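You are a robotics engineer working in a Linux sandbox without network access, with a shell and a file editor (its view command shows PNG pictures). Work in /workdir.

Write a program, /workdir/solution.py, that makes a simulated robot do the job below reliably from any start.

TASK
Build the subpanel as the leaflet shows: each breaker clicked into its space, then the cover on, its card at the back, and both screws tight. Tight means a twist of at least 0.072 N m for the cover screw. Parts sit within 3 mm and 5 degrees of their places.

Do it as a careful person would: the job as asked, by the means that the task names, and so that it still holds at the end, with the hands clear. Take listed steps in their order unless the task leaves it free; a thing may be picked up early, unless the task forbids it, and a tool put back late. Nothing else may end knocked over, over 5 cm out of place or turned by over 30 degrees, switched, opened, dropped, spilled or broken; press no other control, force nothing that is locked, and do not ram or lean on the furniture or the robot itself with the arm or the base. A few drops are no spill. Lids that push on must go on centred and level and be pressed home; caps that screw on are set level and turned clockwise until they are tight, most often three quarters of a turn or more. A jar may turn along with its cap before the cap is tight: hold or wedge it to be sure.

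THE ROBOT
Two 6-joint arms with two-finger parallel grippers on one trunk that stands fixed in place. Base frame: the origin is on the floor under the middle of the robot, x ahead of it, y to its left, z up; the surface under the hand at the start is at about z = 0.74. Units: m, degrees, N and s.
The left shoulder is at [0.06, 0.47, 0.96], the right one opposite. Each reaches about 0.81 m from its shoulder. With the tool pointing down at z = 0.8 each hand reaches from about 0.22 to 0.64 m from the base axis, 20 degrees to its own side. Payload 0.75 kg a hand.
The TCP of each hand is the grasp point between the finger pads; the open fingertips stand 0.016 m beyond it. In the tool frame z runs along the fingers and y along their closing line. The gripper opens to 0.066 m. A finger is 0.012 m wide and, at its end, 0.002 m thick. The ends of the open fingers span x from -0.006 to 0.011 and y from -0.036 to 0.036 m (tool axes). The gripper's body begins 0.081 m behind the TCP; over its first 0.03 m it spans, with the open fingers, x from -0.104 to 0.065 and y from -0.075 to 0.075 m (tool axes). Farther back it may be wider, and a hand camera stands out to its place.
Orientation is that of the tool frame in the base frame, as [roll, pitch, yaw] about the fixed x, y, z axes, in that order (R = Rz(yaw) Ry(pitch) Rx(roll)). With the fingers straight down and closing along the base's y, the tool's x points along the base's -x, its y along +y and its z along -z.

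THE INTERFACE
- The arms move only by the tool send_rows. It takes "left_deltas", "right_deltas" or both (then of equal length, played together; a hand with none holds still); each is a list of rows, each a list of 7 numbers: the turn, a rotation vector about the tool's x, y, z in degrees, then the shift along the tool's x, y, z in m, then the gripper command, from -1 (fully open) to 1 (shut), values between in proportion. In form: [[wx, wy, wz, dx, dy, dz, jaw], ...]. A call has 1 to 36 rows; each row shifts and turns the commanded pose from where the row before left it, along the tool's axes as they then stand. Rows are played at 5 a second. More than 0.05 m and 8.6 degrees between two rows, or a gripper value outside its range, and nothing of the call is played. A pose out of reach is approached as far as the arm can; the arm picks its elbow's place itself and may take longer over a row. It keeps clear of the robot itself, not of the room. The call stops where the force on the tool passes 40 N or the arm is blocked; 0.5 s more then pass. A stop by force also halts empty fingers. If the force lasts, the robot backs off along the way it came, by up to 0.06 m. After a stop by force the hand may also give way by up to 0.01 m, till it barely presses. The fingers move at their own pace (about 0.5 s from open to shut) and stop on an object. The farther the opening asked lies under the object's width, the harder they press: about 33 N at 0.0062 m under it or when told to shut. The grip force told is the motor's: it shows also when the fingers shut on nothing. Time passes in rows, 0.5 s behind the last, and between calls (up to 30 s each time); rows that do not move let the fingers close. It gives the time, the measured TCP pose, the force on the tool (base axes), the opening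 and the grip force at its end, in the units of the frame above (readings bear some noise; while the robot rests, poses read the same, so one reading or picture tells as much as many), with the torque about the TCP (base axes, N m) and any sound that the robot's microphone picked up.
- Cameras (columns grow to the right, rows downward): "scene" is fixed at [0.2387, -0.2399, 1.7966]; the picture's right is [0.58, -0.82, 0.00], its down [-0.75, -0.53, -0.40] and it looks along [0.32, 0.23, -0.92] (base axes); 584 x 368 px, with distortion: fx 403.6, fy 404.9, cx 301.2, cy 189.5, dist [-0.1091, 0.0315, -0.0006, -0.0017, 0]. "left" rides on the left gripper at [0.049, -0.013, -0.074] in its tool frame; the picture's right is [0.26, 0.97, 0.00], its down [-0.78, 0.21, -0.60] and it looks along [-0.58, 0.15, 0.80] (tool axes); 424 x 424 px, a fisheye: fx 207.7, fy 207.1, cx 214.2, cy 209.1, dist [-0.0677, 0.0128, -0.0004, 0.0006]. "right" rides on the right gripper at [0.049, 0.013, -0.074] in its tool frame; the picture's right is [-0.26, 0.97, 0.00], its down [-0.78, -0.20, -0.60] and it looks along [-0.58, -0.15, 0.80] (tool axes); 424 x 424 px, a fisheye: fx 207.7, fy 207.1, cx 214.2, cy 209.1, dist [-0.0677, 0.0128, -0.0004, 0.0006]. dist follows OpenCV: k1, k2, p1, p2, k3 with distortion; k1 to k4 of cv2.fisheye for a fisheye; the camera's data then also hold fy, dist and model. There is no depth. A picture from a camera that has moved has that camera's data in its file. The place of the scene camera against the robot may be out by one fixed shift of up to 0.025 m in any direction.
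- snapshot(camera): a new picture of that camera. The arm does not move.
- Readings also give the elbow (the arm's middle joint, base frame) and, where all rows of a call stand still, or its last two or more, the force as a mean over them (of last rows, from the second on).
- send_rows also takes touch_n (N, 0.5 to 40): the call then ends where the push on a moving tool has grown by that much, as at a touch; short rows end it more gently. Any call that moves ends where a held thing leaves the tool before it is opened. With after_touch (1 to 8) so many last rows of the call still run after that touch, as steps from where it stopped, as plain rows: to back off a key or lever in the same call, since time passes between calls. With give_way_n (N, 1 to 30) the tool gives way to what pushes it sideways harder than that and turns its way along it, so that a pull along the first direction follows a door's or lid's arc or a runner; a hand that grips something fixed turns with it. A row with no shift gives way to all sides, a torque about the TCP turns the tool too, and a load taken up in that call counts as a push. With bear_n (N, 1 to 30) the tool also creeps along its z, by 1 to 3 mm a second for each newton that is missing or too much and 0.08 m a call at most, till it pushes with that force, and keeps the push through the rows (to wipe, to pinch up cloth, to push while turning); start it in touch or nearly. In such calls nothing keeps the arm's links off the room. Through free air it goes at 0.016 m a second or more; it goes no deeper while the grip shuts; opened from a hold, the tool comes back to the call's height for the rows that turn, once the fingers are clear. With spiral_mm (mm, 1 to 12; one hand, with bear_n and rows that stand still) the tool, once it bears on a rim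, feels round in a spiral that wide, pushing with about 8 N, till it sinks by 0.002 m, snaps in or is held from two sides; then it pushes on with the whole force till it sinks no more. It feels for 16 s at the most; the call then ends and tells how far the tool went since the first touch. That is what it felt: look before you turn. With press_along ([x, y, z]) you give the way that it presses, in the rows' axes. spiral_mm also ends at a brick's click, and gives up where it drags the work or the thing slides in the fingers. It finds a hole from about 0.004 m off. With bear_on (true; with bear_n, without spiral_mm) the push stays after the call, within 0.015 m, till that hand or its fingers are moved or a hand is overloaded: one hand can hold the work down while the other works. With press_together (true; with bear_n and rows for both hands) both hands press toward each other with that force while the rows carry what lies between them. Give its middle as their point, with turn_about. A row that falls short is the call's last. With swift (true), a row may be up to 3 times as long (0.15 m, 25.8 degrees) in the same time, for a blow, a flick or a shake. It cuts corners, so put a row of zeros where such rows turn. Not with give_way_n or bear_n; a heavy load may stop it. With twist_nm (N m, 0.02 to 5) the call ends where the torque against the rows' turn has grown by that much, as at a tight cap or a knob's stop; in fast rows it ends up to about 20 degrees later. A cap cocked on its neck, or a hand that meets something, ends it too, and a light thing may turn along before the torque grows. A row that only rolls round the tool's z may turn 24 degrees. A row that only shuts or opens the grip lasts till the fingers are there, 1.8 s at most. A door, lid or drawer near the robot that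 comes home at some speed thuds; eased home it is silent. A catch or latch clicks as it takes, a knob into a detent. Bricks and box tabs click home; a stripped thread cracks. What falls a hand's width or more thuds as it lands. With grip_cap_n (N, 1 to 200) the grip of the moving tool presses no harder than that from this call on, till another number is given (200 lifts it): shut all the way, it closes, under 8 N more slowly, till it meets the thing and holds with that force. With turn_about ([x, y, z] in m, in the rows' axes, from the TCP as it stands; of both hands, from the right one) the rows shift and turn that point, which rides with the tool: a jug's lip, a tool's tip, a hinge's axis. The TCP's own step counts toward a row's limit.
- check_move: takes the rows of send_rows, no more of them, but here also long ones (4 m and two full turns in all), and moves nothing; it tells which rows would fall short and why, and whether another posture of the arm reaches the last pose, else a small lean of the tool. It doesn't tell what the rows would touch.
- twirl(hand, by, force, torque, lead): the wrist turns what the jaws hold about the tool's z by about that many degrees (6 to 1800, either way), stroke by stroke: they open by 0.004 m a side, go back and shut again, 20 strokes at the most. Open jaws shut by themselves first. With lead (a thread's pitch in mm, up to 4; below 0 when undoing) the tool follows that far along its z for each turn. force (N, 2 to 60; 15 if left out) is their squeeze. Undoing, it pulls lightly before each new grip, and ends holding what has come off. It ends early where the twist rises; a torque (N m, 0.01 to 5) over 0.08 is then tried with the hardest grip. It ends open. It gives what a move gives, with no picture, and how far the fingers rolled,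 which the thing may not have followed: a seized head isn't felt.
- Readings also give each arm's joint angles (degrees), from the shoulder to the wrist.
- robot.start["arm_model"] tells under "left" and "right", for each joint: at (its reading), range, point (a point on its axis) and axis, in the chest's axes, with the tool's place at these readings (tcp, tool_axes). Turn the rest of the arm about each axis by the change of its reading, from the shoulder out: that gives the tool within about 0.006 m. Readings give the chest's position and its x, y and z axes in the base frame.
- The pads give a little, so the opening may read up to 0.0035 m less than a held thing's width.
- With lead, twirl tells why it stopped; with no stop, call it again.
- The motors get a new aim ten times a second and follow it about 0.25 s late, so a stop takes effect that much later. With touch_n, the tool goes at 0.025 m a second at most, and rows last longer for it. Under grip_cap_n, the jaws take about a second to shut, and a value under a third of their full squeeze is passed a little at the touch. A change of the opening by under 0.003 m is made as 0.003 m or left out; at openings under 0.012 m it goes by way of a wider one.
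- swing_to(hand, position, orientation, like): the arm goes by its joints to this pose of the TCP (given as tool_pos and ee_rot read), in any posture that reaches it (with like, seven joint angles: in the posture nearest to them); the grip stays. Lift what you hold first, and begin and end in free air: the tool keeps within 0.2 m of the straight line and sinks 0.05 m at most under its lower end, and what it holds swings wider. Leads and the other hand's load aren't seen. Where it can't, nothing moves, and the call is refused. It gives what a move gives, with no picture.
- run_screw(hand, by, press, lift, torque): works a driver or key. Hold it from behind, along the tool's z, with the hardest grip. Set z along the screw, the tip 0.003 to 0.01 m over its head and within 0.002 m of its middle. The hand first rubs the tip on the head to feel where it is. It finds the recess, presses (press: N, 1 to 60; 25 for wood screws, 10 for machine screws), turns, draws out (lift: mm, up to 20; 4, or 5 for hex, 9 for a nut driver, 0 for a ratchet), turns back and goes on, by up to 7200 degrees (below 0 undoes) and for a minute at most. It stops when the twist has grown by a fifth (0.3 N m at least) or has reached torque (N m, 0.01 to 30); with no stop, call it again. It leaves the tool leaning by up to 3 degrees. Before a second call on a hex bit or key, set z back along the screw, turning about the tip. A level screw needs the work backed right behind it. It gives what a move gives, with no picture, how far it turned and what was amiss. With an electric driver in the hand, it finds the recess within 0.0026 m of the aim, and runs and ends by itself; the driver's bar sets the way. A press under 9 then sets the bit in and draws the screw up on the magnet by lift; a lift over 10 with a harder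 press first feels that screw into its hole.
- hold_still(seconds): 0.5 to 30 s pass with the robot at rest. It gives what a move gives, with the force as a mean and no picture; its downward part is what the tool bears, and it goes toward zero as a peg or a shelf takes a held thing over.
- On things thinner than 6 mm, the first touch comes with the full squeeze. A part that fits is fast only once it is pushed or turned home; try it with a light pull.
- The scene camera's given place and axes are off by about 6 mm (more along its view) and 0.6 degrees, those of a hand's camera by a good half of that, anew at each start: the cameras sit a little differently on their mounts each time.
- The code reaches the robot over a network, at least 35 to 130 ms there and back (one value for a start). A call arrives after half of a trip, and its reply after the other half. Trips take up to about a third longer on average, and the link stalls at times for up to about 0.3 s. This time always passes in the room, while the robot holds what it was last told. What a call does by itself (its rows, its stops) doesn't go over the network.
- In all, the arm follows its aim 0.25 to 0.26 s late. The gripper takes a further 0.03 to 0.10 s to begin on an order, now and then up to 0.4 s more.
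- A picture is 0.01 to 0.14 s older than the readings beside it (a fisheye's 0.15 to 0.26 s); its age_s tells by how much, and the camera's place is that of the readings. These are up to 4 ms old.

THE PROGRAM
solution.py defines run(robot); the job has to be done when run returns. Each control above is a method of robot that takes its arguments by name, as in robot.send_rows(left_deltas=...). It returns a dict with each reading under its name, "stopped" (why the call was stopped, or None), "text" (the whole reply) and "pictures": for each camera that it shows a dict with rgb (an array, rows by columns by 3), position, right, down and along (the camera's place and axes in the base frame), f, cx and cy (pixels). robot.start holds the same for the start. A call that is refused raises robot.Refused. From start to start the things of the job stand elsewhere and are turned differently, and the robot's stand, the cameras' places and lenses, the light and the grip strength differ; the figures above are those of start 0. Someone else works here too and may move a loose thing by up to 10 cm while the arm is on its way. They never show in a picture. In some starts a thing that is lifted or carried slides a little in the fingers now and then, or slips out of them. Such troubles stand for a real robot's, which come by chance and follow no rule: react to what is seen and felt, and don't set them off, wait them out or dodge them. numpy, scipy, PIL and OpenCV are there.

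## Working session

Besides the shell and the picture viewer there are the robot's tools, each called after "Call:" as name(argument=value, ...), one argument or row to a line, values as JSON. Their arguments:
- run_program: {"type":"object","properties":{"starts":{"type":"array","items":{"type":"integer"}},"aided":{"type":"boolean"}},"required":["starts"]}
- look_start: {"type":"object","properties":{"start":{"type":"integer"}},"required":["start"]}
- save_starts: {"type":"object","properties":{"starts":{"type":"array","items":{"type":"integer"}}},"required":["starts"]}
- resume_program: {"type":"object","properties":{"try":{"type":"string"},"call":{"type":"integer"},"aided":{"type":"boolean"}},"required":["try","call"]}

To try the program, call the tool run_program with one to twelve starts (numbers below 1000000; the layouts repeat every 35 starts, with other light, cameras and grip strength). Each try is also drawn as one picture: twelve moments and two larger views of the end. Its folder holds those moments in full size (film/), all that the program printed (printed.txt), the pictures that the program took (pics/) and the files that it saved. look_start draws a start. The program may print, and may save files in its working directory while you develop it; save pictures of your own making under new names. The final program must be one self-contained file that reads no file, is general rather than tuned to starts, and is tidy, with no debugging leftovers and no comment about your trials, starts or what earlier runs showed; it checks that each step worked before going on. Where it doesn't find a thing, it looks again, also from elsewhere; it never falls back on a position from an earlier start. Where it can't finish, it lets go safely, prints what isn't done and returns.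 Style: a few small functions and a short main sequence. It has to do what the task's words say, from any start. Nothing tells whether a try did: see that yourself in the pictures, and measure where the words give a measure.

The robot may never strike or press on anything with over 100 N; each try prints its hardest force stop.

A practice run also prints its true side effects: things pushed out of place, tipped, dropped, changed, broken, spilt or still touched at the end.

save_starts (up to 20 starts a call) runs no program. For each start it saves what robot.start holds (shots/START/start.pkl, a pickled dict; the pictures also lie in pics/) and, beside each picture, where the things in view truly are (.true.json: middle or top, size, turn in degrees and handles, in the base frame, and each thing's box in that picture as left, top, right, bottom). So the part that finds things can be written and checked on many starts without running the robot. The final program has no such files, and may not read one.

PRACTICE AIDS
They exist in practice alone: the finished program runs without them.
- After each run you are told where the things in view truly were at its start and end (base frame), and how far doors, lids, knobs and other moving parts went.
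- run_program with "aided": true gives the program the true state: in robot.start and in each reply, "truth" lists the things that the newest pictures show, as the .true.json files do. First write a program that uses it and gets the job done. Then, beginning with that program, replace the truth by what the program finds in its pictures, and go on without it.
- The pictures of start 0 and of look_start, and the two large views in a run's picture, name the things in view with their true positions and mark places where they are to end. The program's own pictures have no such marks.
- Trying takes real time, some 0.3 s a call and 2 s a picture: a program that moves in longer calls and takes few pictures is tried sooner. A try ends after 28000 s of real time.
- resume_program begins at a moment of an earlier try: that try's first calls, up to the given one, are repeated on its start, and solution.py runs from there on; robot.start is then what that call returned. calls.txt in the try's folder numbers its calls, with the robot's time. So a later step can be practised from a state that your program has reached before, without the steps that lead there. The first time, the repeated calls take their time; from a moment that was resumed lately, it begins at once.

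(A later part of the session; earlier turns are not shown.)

```bash
cd /workdir; cat src/d_shapes.py src/e_fit.py src/f_find.py
```

```text
# ---------------------------------------------------------------- shapes (sizes in mm; x to the back, y to the left)

PAINTS = {"wood": (190, 160, 110), "dark": (59, 57, 52), "white": (207, 200, 174), "steel": (145, 146, 137),
          "floor": (70, 65, 55), "black": (27, 24, 21), "metal": (105, 100, 90), "copper": (110, 65, 35),
          "orange": (209, 122, 63), "red": (170, 62, 54), "blue": (62, 95, 145), "yellow": (175, 132, 40),
          "green": (54, 109, 61), "pine": (200, 155, 95)}
PAINT = {name: number for number, name in enumerate(PAINTS)}
HIDDEN = len(PAINTS)
MURKY = [PAINT["dark"], PAINT["floor"], PAINT["black"]]


def block(paint, x, y, z):
    """A box; each extent is a pair of limits or a half size."""
    return paint, list(itertools.product(*[(-e, e) if np.isscalar(e) else e for e in (x, y, z)]))


def rod(paint, radii, heights, y=0):
    angles = np.radians(np.arange(0, 360, 30))
    return paint, [(r * np.cos(a), y + r * np.sin(a), z) for a in angles for r, z in np.broadcast(radii, heights)]


class Solid:
    """A union of convex parts, with points along their edges."""

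    def __init__(self, parts, spacing=3):
        self.parts, planes, points, tangents = parts, [], [], []
        for _, corners in parts:
            hull = ConvexHull(np.array(corners) / 1000)
            planes.append(np.unique(hull.equations.round(6) + 0.0, axis=0))
            for facet, (others, ends) in enumerate(zip(hull.neighbors, hull.simplices)):
                for k, other in enumerate(others):
                    if other > facet and hull.equations[facet, :3] @ hull.equations[other, :3] < 0.999:
                        a, b = hull.points[np.delete(ends, k)]
                        count = max(1, round(1000 * norm(b - a) / spacing))
                        points.append(a + (b - a) * (np.arange(count)[:, None] + 0.5) / count)
                        tangents.append(np.tile(unit(b - a), (count, 1)))
        self.planes = np.vstack(planes)
        self.starts = np.cumsum([0] + [len(p) for p in planes[:-1]])
        self.paints = np.array([PAINT.get(paint, HIDDEN) for paint, _ in parts])
        self.corners = np.vstack([corners for _, corners in parts]) / 1000
        self.middle = (self.corners.min(0) + self.corners.max(0)) / 2
        self.half = self.corners.max(0) - self.middle
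        self.radius = norm(self.corners - self.middle, axis=1).max()
        outside = self.distance(np.vstack(points)) > -1e-4
        self.points, self.tangents = np.vstack(points)[outside], np.vstack(tangents)[outside]
        mix = np.random.default_rng(0).dirichlet
        self.inner = np.vstack([mix(np.full(len(corners), 2 / len(corners)), 40) @ corners for _, corners in parts]) / 1000
        self.shell = np.vstack([self.corners, self.points[::max(1, round(12 / spacing))]])

    def distance(self, points):
        heights = points @ self.planes[:, :3].T + self.planes[:, 3]
        return np.maximum.reduceat(heights, self.starts, axis=1).min(1)

    def cast(self, origins, rays):
        """How far each ray goes till it hits, and the paint there."""
        speed = rays @ self.planes[:, :3].T + 1e-12
        t = -(origins @ self.planes[:, :3].T + self.planes[:, 3]) / speed
        enter = np.maximum.reduceat(np.where(speed < 0, t, 0), self.starts, axis=1)
        leave = np.minimum.reduceat(np.where(speed > 0, t, np.inf), self.starts, axis=1)
        enter[enter >= leave] = np.inf
        return enter.min(1), self.paints[enter.argmin(1)]


def breaker_solid(colour):
    w = 25 if colour == "green" else 12.3
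    return Solid([block("dark", 35.5, w - 2, (0, 14)), block("dark", 37.1, w, (14, 58.5)),
                  block("dark", 21.5, w - 0.2, (58.5, 70.6)), block("white", 20.6, w + 0.2, (23.5, 48.8)),
                  block(colour, (-16.7, -3.6), w - 3.5, (70.6, 81)), block(colour, (23.1, 36.7), w - 1.6, (57, 58.8))])


BOSS, RIM, SHEET = 122, 74, 11.5
SPACES = 25.4 * (3.5 - np.arange(8))
BOX = Solid([block("floor", 79, 134, (0, 3)), block("black", 40.3, 104, (3, 18.5))]
            + [block("steel", (77.2 * s, 79.7 * s), 134.5, (0, RIM)) for s in (1, -1)]
            + [block("steel", 79.7, (132 * s, 134.5 * s), (0, RIM)) for s in (1, -1)]
            + [rod("steel", 10.2, (RIM - 3, RIM), y=BOSS * s) for s in (1, -1)]
            + [rod("dark", 2, (RIM - 3, RIM + 0.1), y=BOSS * s) for s in (1, -1)]
            + [block("copper", (15.3, 30.2), (y - 2.3, y + 2.3), (17, 24)) for y in SPACES], 4)
COVER = Solid([block("steel", (23 * s, 83.2 * s), 138.4, (9.6, SHEET)) for s in (1, -1)]
              + [block("steel", 24, (102.2 * s, 138.4 * s), (9.6, SHEET)) for s in (1, -1)]
              + [block("steel", (81.5 * s, 83.2 * s), 138.4, (0, 9.6)) for s in (1, -1)]
              + [block("steel", 83.2, (136.7 * s, 138.4 * s), (0, 9.6)) for s in (1, -1)]
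              + [block("white", (29.9, 66.3), 102.2, (10, SHEET + 0.2)),
                 block("orange", (-66.3, -36.8), (-110, -50.4), (10, SHEET + 0.2)),
                 block("dark", (-54.9, -44.3), 21, (SHEET, 31.5))]
              + [block("dark", 3, (BOSS * s - 3, BOSS * s + 3), (10, SHEET + 0.1)) for s in (1, -1)], 4)
SCREW = Solid([rod("metal", 2, (0, 18.5)), rod("metal", 4.3, (18.5, 22))], 1)
SCREW_FILL = np.array([point for point in itertools.product(np.arange(-3.5, 4), np.arange(-3.5, 4), np.arange(1, 22, 2))
                       if np.hypot(*point[:2]) < (4.3 if point[2] > 18.5 else 2)]) / 1000
HOLDER = Solid([block("pine", 19, 40, (0, 19))] + [rod("dark", 2, (15, 19.1), y=20 * s) for s in (1, -1)])
DRIVER = Solid([rod("metal", 2.9, (-102, -5)), rod("orange", (10, 12.8, 12.2), (-5, 0, 19.5)),
                rod("dark", (12.2, 15.1, 16.2, 16.3), (19.5, 36, 52, 85)), rod("orange", (16.3, 14.8, 8), (85, 96, 102))], 5)
LEAFLET = Solid([("white", [(x, y, z) for x, z in ((0, 0), (0, 3), (190, 265), (193, 0)) for y in (-210, 210)])], 10)
STAND = Solid([block("stand", (-100, 185), 700, (700, 860))], 40)
COLOURS = ("green", "red", "blue", "yellow")
SOLIDS = {"box": BOX, "cover": COVER, "driver": DRIVER, "leaflet": LEAFLET, "screw": SCREW,
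          **{colour: breaker_solid(colour) for colour in COLOURS}}


def finger_parts(opening, grown=0.0):
    sections = ((16.5 + grown, 6, 2), (-50, 30, 24), (-75, 30, 24))
    return [("hand", [(3 + a * (half + grown), s * (opening / 2 + b), z) for z, half, thick in sections
                      for a in (1, -1) for b in (-grown, thick + grown)]) for s in (1, -1)]


@functools.lru_cache(None)
def fingers(opening):
    """What the fingers may hide, in the tool frame."""
    return Solid(finger_parts(opening, 1.5), 20)


@functools.lru_cache(None)
def hand_solid(opening):
    """The fingers as they are and the rest of the hand with 5 mm to spare, in the tool frame."""
    housing = [(x, y, z) for x, z in ((-110, -112), (-99, -87), (-70, -83), (-35, -90), (-35, -130), (-82, -142))
               for y in (-27, 27)]
    return Solid(finger_parts(opening) + [block("hand", (-40, 38), 80, (-130, -72)), ("hand", housing),
                                          block("hand", (30, 70), 32, (-115, -70)),
                                          block("hand", 42, 42, (-240, -130))], 9)


class Thing:
    def __init__(self, name, solid, pose):
        self.name, self.solid, self.pose = name, solid, pose

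    @property
    def middle(self):
        return apply(self.pose, self.solid.middle)

    @property
    def lowest(self):
        return (self.solid.corners @ self.pose[2, :3]).min() + self.pose[2, 3]

    def at(self, pose):
        return Thing(self.name, self.solid, pose)

    def room(self, others, enough=0.03):
        """The least distance to any of the others, up to `enough`."""
        for other in others:
            if norm(self.middle - other.middle) < self.solid.radius + other.solid.radius + enough:
                for a, b in ((self, other), (other, self)):
                    points = apply(inv(b.pose) @ a.pose, a.solid.shell)
                    points = points[(abs(points - b.solid.middle) < b.solid.half + enough).all(1)]
                    enough = min(enough, b.solid.distance(points).min()) if len(points) else enough
        return enough


def hand_at(M, opening):
    return Thing("hand", hand_solid(round(opening * 1000)), M)


# ---------------------------------------------------------------- fitting shapes to pictures

TONE = np.array([[1 / 3, 1 / 3, 1 / 3], [2, 0, -2], [-1, 2, -1]], np.float32).T
ON_BENCH = np.array([0.02, 0.02, 0.0004, 0.3, 0.3, 20])
LYING = np.array([0.003, 0.003, 1e-5, 0.01, 0.01, 10])
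IN_HAND = np.array([0.004, 0.0008, 0.004, 1, 8, 1])


def tone(rgb):
    """Log brightness and two log colour contrasts."""
    return np.log(np.asarray(rgb, np.float32) + 20) @ TONE


TONES = tone(list(PAINTS.values()) + [(0, 0, 0)])


def trace(view, rays, things):
    """Depth, paint and owner (-1: the bench) of what these rays of a view should meet."""
    eye = view.camera[:3, 3]
    depth = (BENCH - eye[2]) / np.minimum(rays[:, 2], -1e-3)
    x, y, _ = (eye + rays * depth[:, None]).T
    paint = np.where((x > 0.18) & (x < 1.1) & (y > -0.85) & (y < 0.75), PAINT["wood"], HIDDEN)
    owner = np.full(len(rays), -1)
    for number, thing in enumerate(things + [Thing("hand", fingers(round(view.opening * 1000)), view.tool)]):
        near = np.flatnonzero(norm(np.cross(rays, thing.middle - eye), axis=1) < thing.solid.radius)
        if len(near):
            t, hit = thing.solid.cast(apply(inv(thing.pose), eye), rays[near] @ thing.pose[:3, :3])
            first = t < depth[near]
            depth[near[first]], paint[near[first]], owner[near[first]] = t[first], hit[first], number
    paint[(rays @ view.camera[:3, 2] < 0.53) | (rays @ view.tool[:3, 2] < 0.25)] = HIDDEN
    return depth, paint, owner


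def outline(thing, view, others):
    """The thing's edge points where the paint changes in this view: points, normals in the picture, contrasts."""
    points, tangents = apply(thing.pose, thing.solid.points), thing.solid.tangents @ thing.pose[:3, :3].T
    away = points - view.camera[:3, 3]
    across = np.cross(unit(away), tangents)
    (d1, p1, o1), (d2, p2, o2) = (trace(view, unit(away + s * unit(across)), [thing] + others) for s in (1e-4, -1e-4))
    keep = (p1 != p2) & (np.maximum(p1, p2) < HIDDEN) & (abs(np.minimum(d1, d2) - norm(away, axis=1)) < 0.002)
    keep &= ((o1 == 0) | (o2 == 0)) & (norm(across, axis=1) > 0.3) & ~(np.isin(p1, MURKY) & np.isin(p2, MURKY))
    uv = view.pixels(points[keep])
    along = unit(view.pixels(points[keep] + 1e-4 * tangents[keep]) - uv)
    side = view.pixels(points[keep] + 1e-4 * across[keep]) - uv
    return points[keep], unit(side - along * (side * along).sum(1, keepdims=True)), (TONES[p1] - TONES[p2])[keep]


def edge_strength(view, uv, normals, contrasts, offsets):
    """How much of the expected contrast shows at each offset along each normal."""
    steps = np.arange(offsets[0] - 3, offsets[-1] + 3.1, 0.5)
    profile = sample(view.tones, uv[:, None] + steps[:, None] * normals[:, None])
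    profile = np.einsum("nkc,nc->nk", profile, contrasts) / ((contrasts ** 2).sum(1, keepdims=True) + 0.05)
    kernel = (steps[:, None] - offsets) * np.exp(-(steps[:, None] - offsets) ** 2 / 2)
    return np.clip(profile @ (2.6 * kernel / abs(kernel).sum(0)), 0, 1.5)


def refine(thing, views, others=(), loose=ON_BENCH, about=None, reach=(10, 4, 3)):
    """Moves a thing's pose till its edges lie on those in the views; gives the share of them that was found."""
    about = shift(*thing.middle) if about is None else about
    start, x, found = inv(about) @ thing.pose, np.zeros(6), np.zeros(1)
    others = [other for other in others if other is not thing]
    for pixels in reach:
        offsets, strength, J = np.arange(-pixels, pixels + 0.1, 0.5), [], []
        for view in views:
            points, normals, contrasts = outline(thing, view, others)
            if len(points) > 3:
                uv, own = view.pixels(points), apply(inv(thing.pose), points)
                strength.append(edge_strength(view, uv, normals, contrasts, offsets))
                moved = [view.pixels(apply(about @ nudged(np.eye(4), x + d) @ start, own)) for d in np.eye(6) * 1e-4]
                J.append(((moved - uv) * normals).sum(2).T * 1e4)
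        if not J:
            return 0.0
        strength, J, dx = np.vstack(strength) ** 2, np.vstack(J), np.zeros(6)
        for width in np.geomspace(pixels / 2, 1, 14):
            belief = strength * np.exp(-((offsets - (J @ dx)[:, None]) / width) ** 2 / 2)
            found = belief.sum(1) / (belief.sum(1) + 0.4)
            weighted = J.T * found * min(1, 60 / len(J)) / width ** 2 * 4
            dx = np.linalg.solve(weighted @ J + np.diag(loose ** -2.0),
                                 weighted @ (belief @ offsets / (belief.sum(1) + 1e-9)) - x / loose ** 2)
        x = x + dx
        thing.pose = about @ nudged(np.eye(4), x) @ start
    return found.mean()


# ---------------------------------------------------------------- finding things

# For each paint: its usual tone, the spread of that, and how much warmer it looks in the shade.
LOOKS = {"wood": (5.0, 0.98, 0.17, 0.6, 0.17, 0.08, 0.4), "pine": (5.1, 1.24, 0.17, 0.3, 0.07, 0.05, 0.6),
         "dark": (4.1, 0.2, 0.04, 0.5, 0.22, 0.1, 0), "white": (5.45, 0.27, 0.09, 0.35, 0.2, 0.08, 0),
         "steel": (5.0, 0.05, 0.06, 0.55, 0.2, 0.08, 0), "floor": (4.4, 0.25, 0.07, 0.6, 0.22, 0.1, 0),
         "black": (3.6, 0.25, 0.03, 0.45, 0.3, 0.12, 0), "metal": (4.7, 0.5, 0.09, 0.8, 0.25, 0.1, 0.5),
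         "copper": (4.2, 1.1, 0.0, 0.6, 0.5, 0.15, 0), "orange": (4.75, 2.2, 0.1, 0.7, 0.5, 0.17, 0),
         "red": (4.5, 1.7, -0.62, 0.9, 0.6, 0.22, 0), "blue": (4.6, -1.2, -0.05, 0.9, 0.5, 0.12, 0),
         "yellow": (4.8, 2.1, 0.68, 0.9, 0.7, 0.22, 0), "green": (4.5, -0.05, 0.88, 0.8, 0.35, 0.33, 0)}
LOOK = np.array([LOOKS[name] for name in PAINTS], np.float32)
UPS = {"driver": [X], **{colour: [Z, -Y, Y, X, -X] for colour in COLOURS}}


def likeness(tones, paint):
    """How well tones fit a paint, from 0 to 1."""
    miss = tones - LOOK[paint, :3]
    miss[..., 1] += LOOK[paint, 6] * miss[..., 0]
    miss /= LOOK[paint, 3:6]
    return np.minimum(1, np.exp(0.5 - 0.5 * np.einsum("...c,...c", miss, miss)))


def sight(view, points):
    """How well a view shows upward faces at these points."""
    away = view.camera[:3, 3] - points
    square = np.einsum("...c,...c", away, away)
    return sample(view.clear, view.pixels(points)) * np.maximum(away[..., 2], 0) ** 4 / square ** 3


def resting(thing, spot, yaw, up=None):
    """The thing on the bench at a spot, turned by `yaw`; `up` is the direction in its own frame that points up."""
    R = thing.pose[:3, :3] if up is None else Rotation.align_vectors([Z], [up])[0].as_matrix()
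    placed = thing.at(frame(rot(Z, yaw) @ R))
    return placed.at(shift(*(spot - placed.middle)[:2], BENCH - placed.lowest) @ placed.pose)


def probes(thing, cell):
    """For each paint that shows from above, points that have it; the wood right around the thing counts too."""
    reach = thing.solid.radius + 5 * cell
    points = grid(-reach, reach, -reach, reach, cell / 2, 1.2)
    depth, paint = thing.solid.cast(apply(inv(thing.pose), points.reshape(-1, 3)), -thing.pose[2:3, :3])
    height, paint = (1.2 - depth).reshape(points.shape[:2]), paint.reshape(points.shape[:2])
    low = abs(height - BENCH) < 0.09
    away = cv2.distanceTransform(np.uint8(~low), cv2.DIST_L2, 3)
    paint = np.where(low, paint, np.where((away > 3) & (away < 8) & np.isinf(height), PAINT["wood"], HIDDEN))
    points[..., 2] = np.where(low, height, BENCH)
    groups = {}
    for number in np.unique(paint[paint < HIDDEN]):
        inner = cv2.erode(np.uint8(paint == number), np.ones((3, 3)))
        if inner.sum() >= 4:
            groups[number] = np.random.default_rng(0).permutation(points[inner > 0])[:36 if inner.sum() > 99 else 8]
    return groups


class Scan:
    """Maps of the paints that several views show at each height over a part of the bench."""

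    def __init__(self, views, area, cell):
        self.views, self.cell, self.points = views, cell, grid(*area, cell).astype(np.float32)
        self.level = functools.lru_cache(None)(self.level)

    def level(self, number):
        points = self.points + np.float32(1.5 * self.cell * number * Z)
        maps, total = np.zeros((HIDDEN,) + points.shape[:2], np.float32), np.full(points.shape[:2], 0.1)
        for view in self.views:
            weight = sight(view, points)
            seen = weight > 0.3
            if seen.any():
                tones = sample(view.tones, view.pixels(points))[seen]
                maps[:, seen] += likeness(tones, np.arange(HIDDEN)[:, None]) * weight[seen]
                total[seen] += weight[seen]
        return np.float32(maps / total)

    def candidates(self, sought):
        """The likely poses of a thing, best first."""
        found, (rows, columns, _) = [], self.points.shape
        for up in UPS.get(sought.name, [Z]):
            thing = resting(sought, np.zeros(3), 0, up)
            groups, pad = probes(thing, self.cell), int(thing.solid.radius / self.cell) + 8
            padded = functools.lru_cache(None)(lambda level, paint: np.pad(self.level(level)[paint], pad))
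            best, angle = np.zeros((2, rows, columns), np.float32)
            limit = 45 if thing.name in ("box", "leaflet") else 180
            for yaw in np.arange(-limit, limit, min(15, 130 * self.cell / thing.solid.radius)):
                score = np.ones_like(best)
                for paint, points in groups.items():
                    cells = np.round((points @ rot(Z, yaw).T - BENCH * Z) / self.cell / [1, 1, 1.5]).astype(int)
                    score *= 0.05 + sum(padded(k, paint)[pad + i:pad + i + rows, pad + j:pad + j + columns]
                                        for i, j, k in cells) / len(cells)
                angle[score > best], best = yaw, np.maximum(best, score)
            for i, j in np.argwhere((best == cv2.dilate(best, np.ones((9, 9)))) & (best > 0.15 ** len(groups))):
                found.append((best[i, j] ** (1 / len(groups)), self.points[i, j], angle[i, j], thing))
        return (resting(thing, spot, yaw) for _, spot, yaw, thing in sorted(found, key=lambda hit: -hit[0]))


def agreement(thing, views, others):
    """How well the views show each of the thing's paints where it should be, from 0 to 1."""
    points, total, weight = apply(thing.pose, thing.solid.inner), np.zeros(HIDDEN + 1), np.zeros(HIDDEN + 1)
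    for view in views:
        away = points - view.camera[:3, 3]
        _, paint, owner = trace(view, unit(away), [thing] + [other for other in others if other is not thing])
        own = (owner == 0) & (paint < HIDDEN)
        if own.any():
            near = 1 / norm(away[own], axis=1) ** 3
            np.add.at(total, paint[own], near * likeness(sample(view.tones, view.pixels(points[own])), paint[own]))
            np.add.at(weight, paint[own], near)
    shown = weight > 0.01 * weight.sum()
    return np.average(total[shown] / weight[shown], weights=weight[shown] ** 0.25) if shown.any() else 0.0


def best_views(thing, views, count=6):
    points = apply(thing.pose, thing.solid.inner)
    return sorted(views, key=lambda view: -sight(view, points).mean())[:count]


def from_above(views, points, measure, sharpness=1):
    """A map of some measure of the tones that the views show at these points."""
    points, total, weight = np.float32(points), 0, 0.1 ** sharpness
    for view in views:
        seen = sight(view, points)[..., None] ** sharpness
        total, weight = total + seen * measure(sample(view.tones, view.pixels(points))), weight + seen
    return np.float32(total / weight)


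def fit(thing, views, others, **options):
    """Refines a thing's pose and tells how well it then matches the views, from 0 to 1."""
    return refine(thing, views, others, **options) * agreement(thing, views, others)


def covered(point, things, margin=0.008):
    return any((abs(apply(inv(thing.pose), point) - thing.solid.middle) < thing.solid.half + margin).all()
               for thing in things)


def find_things(views, sought):
    """As many as it can of the sought things, where these views show them."""
    scan, found = Scan(views, AREA, 0.004), []
    for group in (["box"], ["cover"], ["leaflet"], COLOURS, ["driver"]):
        missing, options = [thing.name for thing in sought if thing.name in group], []
        for name, thing in {thing.name: thing for thing in sought if thing.name in group}.items():
            if name == "leaflet":
                options += itertools.islice((option for option in scan.candidates(thing) if option.room(found) > 0), 10)
            else:
                options += itertools.islice(scan.candidates(thing), 3 * missing.count(name) + 2)
        options = [option for option in options if not covered(option.middle, found)]
        reach = (24, 12, 4) if "leaflet" in group else (10, 4)
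        scores = [fit(option, best_views(option, views), found, reach=reach) for option in options]
        for k in np.argsort(scores)[::-1]:
            if scores[k] > 0.2 and options[k].name in missing and not covered(options[k].middle, found):
                found.append(options[k])
                missing.remove(options[k].name)
    for thing in found:
        refine(thing, best_views(thing, views), found, reach=(4, 3))
    return found


def find_holder(views, things, area, cell=0.0015):
    """The screws' wooden holder: a dark hole with the four edges of a block around it."""
    points = grid(*area, cell, BENCH + 0.019)
    tones = from_above(views, points, lambda tones: tones, 2)
    ring = cv2.circle(np.zeros((9, 9), np.uint8), (4, 4), 4, 1)
    dots = (cv2.erode(tones[..., 0], ring) - tones[..., 0]) * (cv2.blur(tones[..., 1], (9, 9)) > 0.6)
    run = np.linspace(-0.8, 0.8, 15)[:, None]
    sides = np.array([[(HOLDER.half + out) * (a * X + b * Y + run * (b * X + a * Y)) for out in (-0.002, 0.002)]
                      for a, b in ((1, 0), (-1, 0), (0, 1), (0, -1))])
    best = (0.1, [])
    for i, j in np.argwhere((dots == cv2.dilate(dots, np.ones((9, 9)))) & (dots > 0.3)):
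        for yaw in range(0, 360, 3) if not covered(points[i, j], things) else ():
            pose = frame(rot(Z, yaw), points[i, j]) @ shift(0, 0.02, -0.019)
            seen = sample(tones, (apply(pose, sides) - points[0, 0])[..., 1::-1] / cell)
            edges = np.prod(norm(np.median(seen[:, 0] - seen[:, 1], axis=1), axis=1) + 0.02) ** 0.25
            best = max(best, (edges * dots[i, j], [Thing("holder", HOLDER, pose)]), key=lambda hit: hit[0])
    return best[1]


def find_screws(views, things, area, cell=0.00125):
    """Whatever may be a screw, the likeliest first: grey bars on the bench and grey heads over the holder's holes."""
    def greyness(tones):
        return np.clip(3.65 - 0.3 * tones[..., :1] - 2 * tones[..., 1:2], 0, 1)
    points, offsets = grid(*area, cell, BENCH + 0.003), grid(*[-18 * cell, 18.5 * cell] * 2, cell)
    level = from_above(views, points, greyness)[..., 0]
    best, angle = np.zeros((2,) + level.shape, np.float32)
    for yaw in range(0, 180, 10):
        local, score = (offsets @ rot(Z, yaw))[..., :2], 1
        beyond = abs(local) - [0.01, 0.0025]
        for axis, sign in itertools.product((0, 1), (1, -1)):
            band = (sign * local[..., axis] >= 0) & (beyond[..., 1 - axis] < 0)
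            inner, outer = (band & (abs(beyond[..., axis] - at) < 0.004) for at in (-0.004, 0.006))
            score = np.minimum(score, cv2.filter2D(level, -1, np.float32(inner / inner.sum() - outer / outer.sum())))
        angle[score > best], best = yaw, np.maximum(best, score)
    found = [(best[i, j], resting(Thing("screw", SCREW, frame(rot(Y, 82))), points[i, j], angle[i, j]))
             for i, j in np.argwhere((best == cv2.dilate(best, np.ones((15, 15)))) & (best > 0.22))
             if not covered(points[i, j], things, 0.005)]
    for holder, side in itertools.product([thing for thing in things if thing.name == "holder"], (1, -1)):
        screw = Thing("screw", SCREW, holder.pose @ shift(0, 0.02 * side, 0.009))
        found.append((from_above(views, apply(screw.pose, SCREW.inner[40:]), greyness).mean() - 0.3, screw))
    return [screw for _, screw in sorted(found, key=lambda hit: -hit[0])]


def upright(thing):
    return thing.pose[2, 2] > 0.9


def in_metal(view):
    """A view that shows nothing but how metallic each pixel looks."""
    plain = copy.copy(view)
    plain.tones = TONES[PAINT["wood"]] + view.metal[..., None] * (TONES[PAINT["metal"]] - TONES[PAINT["wood"]])
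    return plain


def fit_screw(screw, views, others, turns):
    """Moves a screw, turned by one of these angles, onto the metal in the views; tells how well it then matches."""
    def cover(pose, own, moves):
        return np.mean([sample(view.metal, view.pixels(apply(pose, own) + moves)).mean(1) for view in views], axis=0)
    ends = [] if upright(screw) else [np.array([0.003 * Y, -0.003 * Y, 0 * Y]) + z * Z for z in (-0.006, 0.029)]
    for span, yaws in ((0.003 if upright(screw) else 0.008, turns), (0.0012, range(-8, 9, 2))):
        moves, best = grid(*[-span, 1.01 * span] * 2, span / 6, 0).reshape(-1, 1, 3), (-1, None)
        for yaw in yaws:
            pose = shift(*screw.middle) @ frame(rot(Z, yaw)) @ shift(*-screw.middle) @ screw.pose
            share = cover(pose, SCREW_FILL, moves) - 0.5 * sum(cover(pose, end, moves) for end in ends)
            best = max(best, (share.max(), shift(*moves[share.argmax(), 0]) @ pose), key=lambda hit: hit[0])
        screw.pose = best[1]
    refine(screw, [in_metal(view) for view in views], others, LYING, reach=(3, 2))
    return best[0]
```

```bash
cd /workdir; cat src/g_plan.py src/h_act.py
```

```text
# ---------------------------------------------------------------- grips, places and ways

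LIMITS = np.array([[-120, -80, 12, -135, 14, -168], [120, 67, 160, 135, 122, 168]])
REACH = 0.596
CLEAR_HEIGHT = BENCH + 0.12
TIP = shift(0.003, 0, 0.0165)
TAB = np.array([-49.6, 0, 14.5])
SPOTS = grid(0.26, 0.62, -0.58, 0.49, 0.02).reshape(-1, 3)

Grip = collections.namedtuple("Grip", "frame width opening")


def pinches(tip, toward, closing, width, spare):
    """The two grips, in a thing's frame (mm), whose fingers point one way and close along another."""
    R = np.array([np.cross(closing, toward), closing, toward]).T
    return [Grip(frame(R @ rot(Z, flip), np.divide(tip, 1000)) @ inv(TIP), width / 1000, min(OPEN, (width + spare) / 1000))
            for flip in (0, 180)]


def leaning(tip, closing, tilts, width, spare, onward=0.0):
    """Grips from above that lean about their closing line; the fingers' lowest corner is level with `tip`."""
    grips = []
    for tilt in [s * tilt for tilt in tilts for s in ((1, -1) if tilt else (1,))]:
        toward = rot(closing, tilt) @ -Z
        grips += pinches(tip + onward * toward * [1, 1, 0] + 6 * norm(toward[:2]) * Z, toward, closing, width, spare)
    return grips


def nose_grips(breaker, tilts):
    """Grips on the ends of a breaker's nose that keep the fingers off its shoulders."""
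    half = 1000 * breaker.solid.half[1]
    depth = min(20, half + 5)
    return [grip for tilt in tilts for grip in leaning(
        (60.3 + depth * max(0, np.tan(np.radians(tilt - 70)))) * Z, X, [tilt], 43, 15, depth - half)]


def end_grips(breaker):
    """Grips across a lying breaker's foot and shoulder."""
    side, half = np.sign(breaker.pose[2, 1]), 1000 * breaker.solid.half[1]
    return [grip for tilt in (30, 20, 45, 55) for end in (1, -1) for grip in pinches(
        (end * (24.5 + 6 * np.cos(np.radians(tilt))), side * (half - 17), 29.3),
        rot(Z, -end * side * tilt) @ (-side * Y), Z, 58.5, 8)]


def grips_for(thing):
    """The ways to hold a thing, the best first."""
    if thing.name == "driver":
        return [grip for roll in (0, 20, -20) for tilt in (0, 20, -20, 40, -40) for toward in [rot(Z, roll) @ rot(Y, tilt) @ -X]
                for grip in pinches(60 * Z + (6 - abs(roll) / 10) * toward, toward, rot(Z, roll) @ Y, 32, 13)]
    if thing.name == "cover":
        return (leaning(TAB, X, (25, 10, 40, 55), 10.6, 20) + leaning(TAB, Y, (25, 10, 40, 55), 42, 18))
    if thing.name == "screw" and upright(thing):
        return [grip for yaw in range(0, 360, 20) for grip in screw_grips(43, yaw)]
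    if thing.name == "screw":
        return [grip for tilt in (43, 65, 90, 115, 135) for grip in screw_grips(tilt)]
    if abs(thing.pose[2, 1]) > 0.9:
        return nose_grips(thing, (55, 65, 75, 90)) + end_grips(thing)
    sides = [grip for tilt in range(-135, 136, 15) for toward in [rot(Y, tilt) @ -Z] if toward @ thing.pose[2, :3] < -0.45
             for grip in pinches(38 * Z + 5 * toward, toward, Y, 2000 * thing.solid.half[1], 16)]
    return nose_grips(thing, (0, 20, 35, 50)) * int(thing.pose[2, 2] > 0.9) + sides


def screw_grips(tilt, yaw=0):
    """Grips on a screw's head with the fingers' corners; at tilt 0 they would point along the screw."""
    toward, closing = rot(Z, yaw) @ rot(Y, -tilt) @ -Z, rot(Z, yaw) @ Y
    return pinches(20.2 * Z + 3.2 * toward + 3.2 * np.sign(90 - tilt) * np.cross(closing, toward), toward, closing, 7.9, 14)


def reaches(arm, M, spare=0):
    """Whether the arm reaches a tool frame with so many mm and degrees to spare."""
    if not 0.25 < stretch(arm.hand, M) < REACH - spare / 1000 or M[0, 3] - WRIST * M[0, 2] < 0.14:
        return False
    q = arm.joints_for(M)
    return (q > LIMITS[0] + spare).all() and (q < LIMITS[1] - spare).all()


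def backed(M, distance):
    return M @ shift(0, 0, -distance)


def raised(hand, M, height):
    """A tool frame lifted, and drawn toward the shoulder if the arm is too short for that."""
    wrist = M[:3, 3] - WRIST * M[:3, 2] + height * Z - SHOULDER[hand]
    pull = min(0, np.sqrt(REACH ** 2 - wrist[2] ** 2) / norm(wrist[:2]) - 1)
    return shift(*(pull * wrist[:2]), height) @ M


def can_grip(arm, thing, grip, others, margin=0.003):
    """Whether the open hand reaches this grip and has room on its way to it."""
    M = thing.pose @ grip.frame
    if not (reaches(arm, M) and reaches(arm, backed(M, 0.035))) or hand_at(M, grip.opening).lowest < BENCH - 0.001:
        return False
    if any(norm(gap(M, F) * POSE_WEIGHT) < 10 for F in arm.blocked):
        return False
    ways = [M, backed(M, 0.035), raised(arm.hand, M, 0.04), raised(arm.hand, backed(M, 0.035), 0.04)]
    return all(hand_at(F, grip.opening).room(others, margin) >= margin for F in ways)


def overhead(arm, M, load, things):
    """A tool frame moved up, and back from the leaflet, till the hand and its load clear everything."""
    for _ in range(20):
        parts = [hand_at(M, OPEN)] + [thing.at(M @ inv(grip.frame)) for thing, grip in load]
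        short = CLEAR_HEIGHT - min(part.lowest for part in parts)
        near = [thing.name for thing in things if short < 0.001 and thing.room(parts, 0.02) < 0.02]
        if short < 0.001 and not near:
            break
        inward = 0.015 * unit((SHOULDER[arm.hand] - M[:3, 3]) * [1, 1, 0])
        M = shift(*inward) @ M if "leaflet" in near else raised(arm.hand, M, max(short, 0.01 * bool(near)))
    return M


def route(arm, M, load, things):
    """Joint angles from where the arm is, up, across and down to a tool frame."""
    def joints(F):
        return np.clip(arm.joints_for(F), LIMITS[0] - 3, LIMITS[1] + 3)
    A, B = overhead(arm, arm.tool, load, things), overhead(arm, M, load, things)
    count = int(abs((joints(B) - joints(A)) / [5, 5, 5, 7, 7, 8]).max()) + 2
    across = [overhead(arm, forward(arm.hand, q + arm.error[:6]), load, things)
              for q in np.linspace(joints(A), joints(B), count)[1:]]
    return [joints(F) for F in between(arm.tool, A, 0.02) + across + between(B, M, 0.015)]


def vantages(arm, point, distance, things):
    """Tool frames clear of everything from which the hand's camera sees a point well, the best first."""
    for farther, lean, slant, roll in itertools.product((0, 0.03, 0.06, 0.1), (5, 20, 35, 50), (0, -20, 20), (0, -70, 70, -140, 140)):
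        M = pointing(arm.hand, point, lean, slant, roll)
        camera = M @ arm.mount
        sight_line = unit(camera[:3, 2] - 0.5 * camera[:3, 1])
        M[:3, 3] += point - (distance + farther) * sight_line - camera[:3, 3]
        hand = hand_at(M, OPEN)
        if reaches(arm, M, 3) and hand.lowest > BENCH + 0.02 and hand.room(things) > 0.015:
            yield M


def free_spots(others, home):
    """Spots on the bench, the roomy ones near `home` first."""
    room = np.min([other.solid.distance(apply(inv(other.pose), SPOTS + 0.005 * Z)) for other in others], axis=0)
    order = np.argsort(0.2 * norm(SPOTS[:, :2] - home, axis=1) - np.minimum(room, 0.08))
    return SPOTS[order][room[order] > 0.03]


def strain(arm, M):
    """How far the arm is from an easy posture, and its camera from looking down."""
    return abs(arm.joints_for(M)[3:] - [0, 65, 0]) @ [1, 0.7, 0.15] + 40 * (M @ arm.mount)[2, 2]


def find_place(arm, thing, grip, up, others, spots, good, keep_out):
    """A place on the bench where this arm can set the thing down, and that `good` accepts."""
    turned = [resting(thing, np.zeros(3), yaw, up) for yaw in range(0, 360, 15)]
    tools = np.array([option.pose @ grip.frame for option in turned])
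    if hand_at(tools[0], grip.opening).lowest < BENCH - 0.001:
        return None
    wrists = tools[:, :3, 3] - WRIST * tools[:, :3, 2] - SHOULDER[arm.hand]
    for spot in spots * [1, 1, 0]:
        places = [turned[k].at(shift(*spot) @ turned[k].pose)
                  for k in np.flatnonzero(norm(wrists + spot, axis=1) < REACH - 0.015)]
        places = [place for place in places if reaches(arm, place.pose @ grip.frame, 12)]
        for place in sorted(places, key=lambda option: strain(arm, option.pose @ grip.frame)):
            if place.room(others + keep_out, 0.02) >= 0.02 and can_grip(arm, place, grip, others, 0.01) and good(place):
                return place
    return None


def in_the_way(things, thing, goal, margin):
    """Those things that the thing would come too close to as it slides to a goal."""
    steps = [thing.at(pose) for pose in between(thing.pose, goal, 0.02, 5)]
    return [other for other in things if other.room(steps) < min(margin, other.room([thing]) - 0.002)]


def zone(things):
    """The convex space that these things take up."""
    corners = np.vstack([apply(thing.pose, thing.solid.corners) for thing in things])
    return Thing("zone", Solid([("zone", 1000 * corners[ConvexHull(corners).vertices])], 12), np.eye(4))


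# ---------------------------------------------------------------- looking, taking and putting

# Hand poses about the shoulder: azimuth toward the middle, radius, height, lean, slant and roll.
SURVEY = ((-8, 0.36, 0.96, -10, 15, 0), (15, 0.32, 0.98, -15, -20, 45), (52, 0.42, 0.97, -10, 0, 85),
          (55, 0.55, 0.93, 15, 20, 115), (36, 0.65, 0.92, 35, 0, 160), (5, 0.65, 0.92, 35, 0, 160),
          (12, 0.50, 0.94, 5, -25, 70), (25, 0.52, 0.92, -5, 0, 0), (52, 0.52, 0.96, -5, -10, -20),
          (35, 0.40, 0.95, 10, 25, -70), (0, 0.50, 0.94, 15, -20, -105), (18, 0.65, 0.92, 35, 0, -160))
TRIES = 3
WEIGHTS = {"cover": 4.8, "green": 2.0, "screw": 0.0}
SEEN_BEFORE = np.array([0.005, 0.005, 0.0005, 0.2, 0.2, 4])
HEAD = 0.0202 * Z
AROUND = ((15, 0), (-15, 0), (0, 15), (0, -15))
ONE_SPACE_OFF = [(0, 25.4 * spaces) for spaces in (-3, -2, -1, 1, 2, 3)]


class Setback(Exception):
    """A step has gone wrong, and the things have to be found again."""


class Workshop:
    """The arms, the things as they were last seen, and the parts that are not yet built in."""

    def __init__(self, robot, kit):
        self.arms = self.right, self.left = Arm(robot, "right"), Arm(robot, "left")
        self.kit = [Thing(name, SOLIDS[name], np.eye(4)) for name in kit]
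        self.things, self.stale, self.calibrated, self.middle = [], True, False, None
        self.swings, self.screws = itertools.cycle((0, -12, 8, -5, 4)), {-1: "loose", 1: "loose"}

    def named(self, *names):
        return [thing for thing in self.things if thing.name in names]

    def one(self, name):
        if not self.named(name):
            raise Setback(f"the {name} is not in sight")
        return self.named(name)[0]

    def others(self, thing):
        return [other for other in self.things if other is not thing]

    def use_up(self, part):
        self.things.remove(part)
        self.kit.remove(next(other for other in self.kit if other.name == part.name))


def travel(shop, arm, M, load=()):
    """Takes a hand over everything to a tool frame, with the other arm out of the way."""
    for other in shop.arms:
        if other is not arm and not other.parked:
            park(shop, other)
    arm.parked, arm.carried = False, load
    if not cross(shop, arm, M):
        raise Setback(f"the {arm.hand} arm was stopped on its way")


def cross(shop, arm, M):
    things = [thing for thing in shop.things if thing not in [held for held, _ in arm.carried]]
    if arm.unsure:
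        arm.line(overhead(arm, arm.tool, arm.carried, things))
        arm.sync()
    return arm.follow(route(arm, M, arm.carried, things))


def park(shop, arm):
    arm.parked = True
    M = pointing(arm.hand, SHOULDER[arm.hand] * [1, 1.1, 0] + [0.26, 0, 1.02])
    cross(shop, arm, overhead(arm, M, arm.carried, []))


def tour(shop, arm, swing):
    """Pictures of this arm's half of the bench, and with each where the camera sits on the hand as read."""
    side, shots = -np.sign(SHOULDER[arm.hand][1]), []
    arm.grip(OPEN)
    for azimuth, radius, height, lean, slant, roll in SURVEY:
        spot = SHOULDER[arm.hand] * [1, 1, 0] + radius * rot(Z, side * (azimuth + swing))[:, 0] + height * Z
        travel(shop, arm, pointing(arm.hand, spot, lean, side * slant, side * roll))
        arm.rest()
        picture = arm.picture()
        shots.append((picture, inv(read_pose(arm.reply, arm.hand)) @ camera_frame(picture)))
    if not shop.calibrated:
        arm.mount = nudged(arm.mount, np.mean([gap(arm.mount, mount) for _, mount in shots], axis=0))
    return [arm.view(picture) for picture, _ in shots]


def look_round(shop, point, distance, count):
    """Close views of a point from several sides."""
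    views = []
    for arm in sorted(shop.arms, key=lambda arm: norm(point - SHOULDER[arm.hand])):
        for M in itertools.islice(vantages(arm, point, distance, shop.things), 40):
            toward = unit(point - (M @ arm.mount)[:3, 3])
            if len(views) < count and all(toward @ unit(point - view.camera[:3, 3]) < 0.95 for view in views):
                arm.grip(OPEN)
                travel(shop, arm, M)
                views.append(arm.look())
        if views:
            break
    return views


def inspect(shop, screw):
    """Looks closely at what may be a screw; tells whether it is one."""
    views = look_round(shop, screw.middle, 0.125, 3)
    match = fit_screw(screw, views, shop.things, [0] if upright(screw) else range(0, 360, 10)) if views else 0
    for view in views:
        note(shop, view, screw, "inspect", match)
    return match > 0.35


def survey(shop):
    """Finds everything on the bench, looking again from elsewhere while a part is missing."""
    views, wanted = [], collections.Counter(part.name for part in shop.kit)
    for swing in itertools.islice(shop.swings, 3):
        views += tour(shop, shop.right, swing) + tour(shop, shop.left, swing)
        if not shop.calibrated:
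            errors = {arm.hand: arm.error for arm in shop.arms}
            calibrate(views, {arm.hand: arm.mount for arm in shop.arms}, errors)
            shop.right.error, shop.left.error, shop.calibrated = errors["right"], errors["left"], True
        shop.things = find_things(views, shop.kit) + [Thing("stand", STAND, np.eye(4))]
        if all(len(shop.named(name)) == wanted[name] for name in ("box", "cover", *COLOURS)):
            break
    shop.middle = shop.one("box").middle[1] if shop.middle is None else shop.middle
    shop.things += find_holder(views, shop.things, (0.4, 0.8, shop.middle - 0.55, shop.middle + 0.55))
    for screw in find_screws(views, shop.things, (0.2, 0.82, shop.middle - 0.6, shop.middle + 0.6))[:6]:
        if len(shop.named("screw")) < wanted["screw"] and inspect(shop, screw):
            shop.things.append(screw)
    shop.stale = False
    keep(views, shop)
    log("surveyed", *[(t.name, t.middle.round(3)) for t in shop.things])


def confirm(shop, view, thing, loose=SEEN_BEFORE, guesses=(), about=None):
    """Corrects the pose of a thing that should be in this view; `guesses` are shifts (mm) to try besides."""
    others, best = shop.others(thing), (0.07, None)
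    start = levelled(thing.pose, BENCH) if thing.name == "box" else thing.pose
    for number, guess in enumerate([(0, 0), *guesses]):
        option = thing.at(shift(*rot(Z, heading(start[:3, 0])) @ np.r_[guess, 0] / 1000) @ start)
        if thing.name == "screw":
            match = fit_screw(option, [view], others, (-10, 0, 10)) - 0.25
        else:
            edges = refine(option, [view], others, loose, about, (16, 6, 3))
            match = (edges > 0.3) * edges * agreement(option, [view], others) / (1.15 if number else 1)
        best = max(best, (match, option.pose), key=lambda hit: hit[0])
    before, thing.pose = thing.pose, thing.pose if best[1] is None else best[1]
    note(shop, view, thing, "confirm", best[0], before)
    if best[1] is None:
        raise Setback(f"the {thing.name} is not where it was")


def check_hold(arm, thing, grip):
    if abs(arm.opening - grip.width) > min(0.005, grip.width / 4):
        raise Setback(f"the {thing.name} is not in the fingers")


def held_as(shop, arm, view, thing, grip):
    """The grip as the hand's camera shows it."""
    check_hold(arm, thing, grip)
    thing.pose = before = view.tool @ inv(grip.frame)
    if thing.name == "screw":
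        return grip
    options = {reach: thing.at(before) for reach in ((6, 3), (12, 5, 3), (24, 8, 3))}
    match, reach = max((refine(option, [view], shop.others(thing), IN_HAND, view.tool @ TIP, reach) - reach[0] / 500, reach)
                       for reach, option in options.items())
    thing.pose = options[reach].pose if match > 0.3 else before
    note(shop, view, thing, "held", match, before)
    return grip._replace(frame=inv(thing.pose) @ view.tool)


def advance(arm, M, step=0.006):
    """Goes straight to a tool frame; if something is in the way it backs off and keeps clear of that frame from then on."""
    start = arm.tool
    if not arm.line(M, step) or arm.settle(M, 3, 3) > 8:
        log("blocked", gap(arm.tool, M) * [1000, 1000, 1000, 1, 1, 1], arm.force)
        arm.blocked.append(M)
        arm.line(start, free=False)
        raise Setback(f"something is in the {arm.hand} hand's way")


def approach(shop, arm, thing, grip):
    """Brings the open fingers round a thing."""
    arm.grip(grip.opening)
    travel(shop, arm, backed(thing.pose @ grip.frame, 0.035))
    confirm(shop, arm.look(), thing, guesses={"box": ONE_SPACE_OFF, "screw": ()}.get(thing.name, AROUND))
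    M = thing.pose @ grip.frame
    advance(arm, backed(M, 0.025))
    advance(arm, lifted(M, 0.002) if thing.name == "screw" else M)
    arm.settle(lifted(M, 0.002) if thing.name == "screw" else M, 1.2, 3)
    if thing.name == "screw":
        arm.press([M] * 2, -1.5 * Z * (not upright(thing)))


def take(shop, arm, thing, grip):
    """Grips a thing; gives the grip as it came out."""
    approach(shop, arm, thing, grip)
    arm.grip(0)
    arm.load, arm.holding = WEIGHTS.get(thing.name, 1.0), (thing, grip, thing.at(thing.pose))
    note(shop, None, thing, "taken", arm.opening, arm.tool @ inv(grip.frame))
    check_hold(arm, thing, grip)
    if thing.name == "screw":
        view = arm.look()
        thing.pose = before = shift(*-apply(inv(view.tool) @ thing.pose, HEAD)[1] * view.tool[:3, 1]) @ thing.pose
        match = refine(thing, [in_metal(view)], shop.things, LYING * [0.5, 0.5, 1, 1, 1, 1], shift(*apply(thing.pose, HEAD)), (5, 3, 2))
        note(shop, view, thing, "pinched", match, before)
        grip = grip._replace(frame=inv(thing.pose) @ view.tool)
        arm.line(raised(arm.hand, arm.tool, 0.016), 0.004, free=False)
    return grip


def let_go(arm, grip):
    arm.load, arm.holding, arm.carried, arm.swivelled = 0.0, None, (), False
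    arm.grip(grip.opening)
    arm.line(backed(arm.tool, 0.035), 0.006, free=False)


def put(shop, arm, thing, grip, place):
    travel(shop, arm, lifted(place.pose @ grip.frame, 0.025), [(thing, grip)])
    grip = held_as(shop, arm, arm.look(), thing, grip)
    M = place.pose @ grip.frame
    advance(arm, lifted(M, 0.005))
    arm.settle(lifted(M, 0.005), 1.5, 2)
    arm.line(lifted(M, -0.0015), 0.002, free=False)
    let_go(arm, grip)
    thing.pose = place.pose
    if thing.name != "screw":
        confirm(shop, arm.look(), thing)
    elif not inspect(shop, thing):
        raise Setback("the screw has rolled away")


def set_down(shop):
    """Empties both hands: what is still held goes back to where it was taken."""
    for arm in shop.arms:
        arm.parked = False
    for arm in shop.arms:
        if arm.holding and arm.opening > 0.003:
            with contextlib.suppress(Setback):
                (lay_down if arm.swivelled else put)(shop, arm, *arm.holding)
        if arm.holding:
            let_go(arm, arm.holding[1])


def persist(shop, step, *arguments):
    """Does a step; after a setback it empties the hands, looks round and tries again."""
    for tries_left in range(TRIES, -1, -1):
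        try:
            if shop.stale:
                survey(shop)
            return step(shop, *arguments)
        except Setback as setback:
            print(f"setback: {setback}")
            log("SETBACK", setback)
            set_down(shop)
            shop.stale = True
            if not tries_left:
                raise
```

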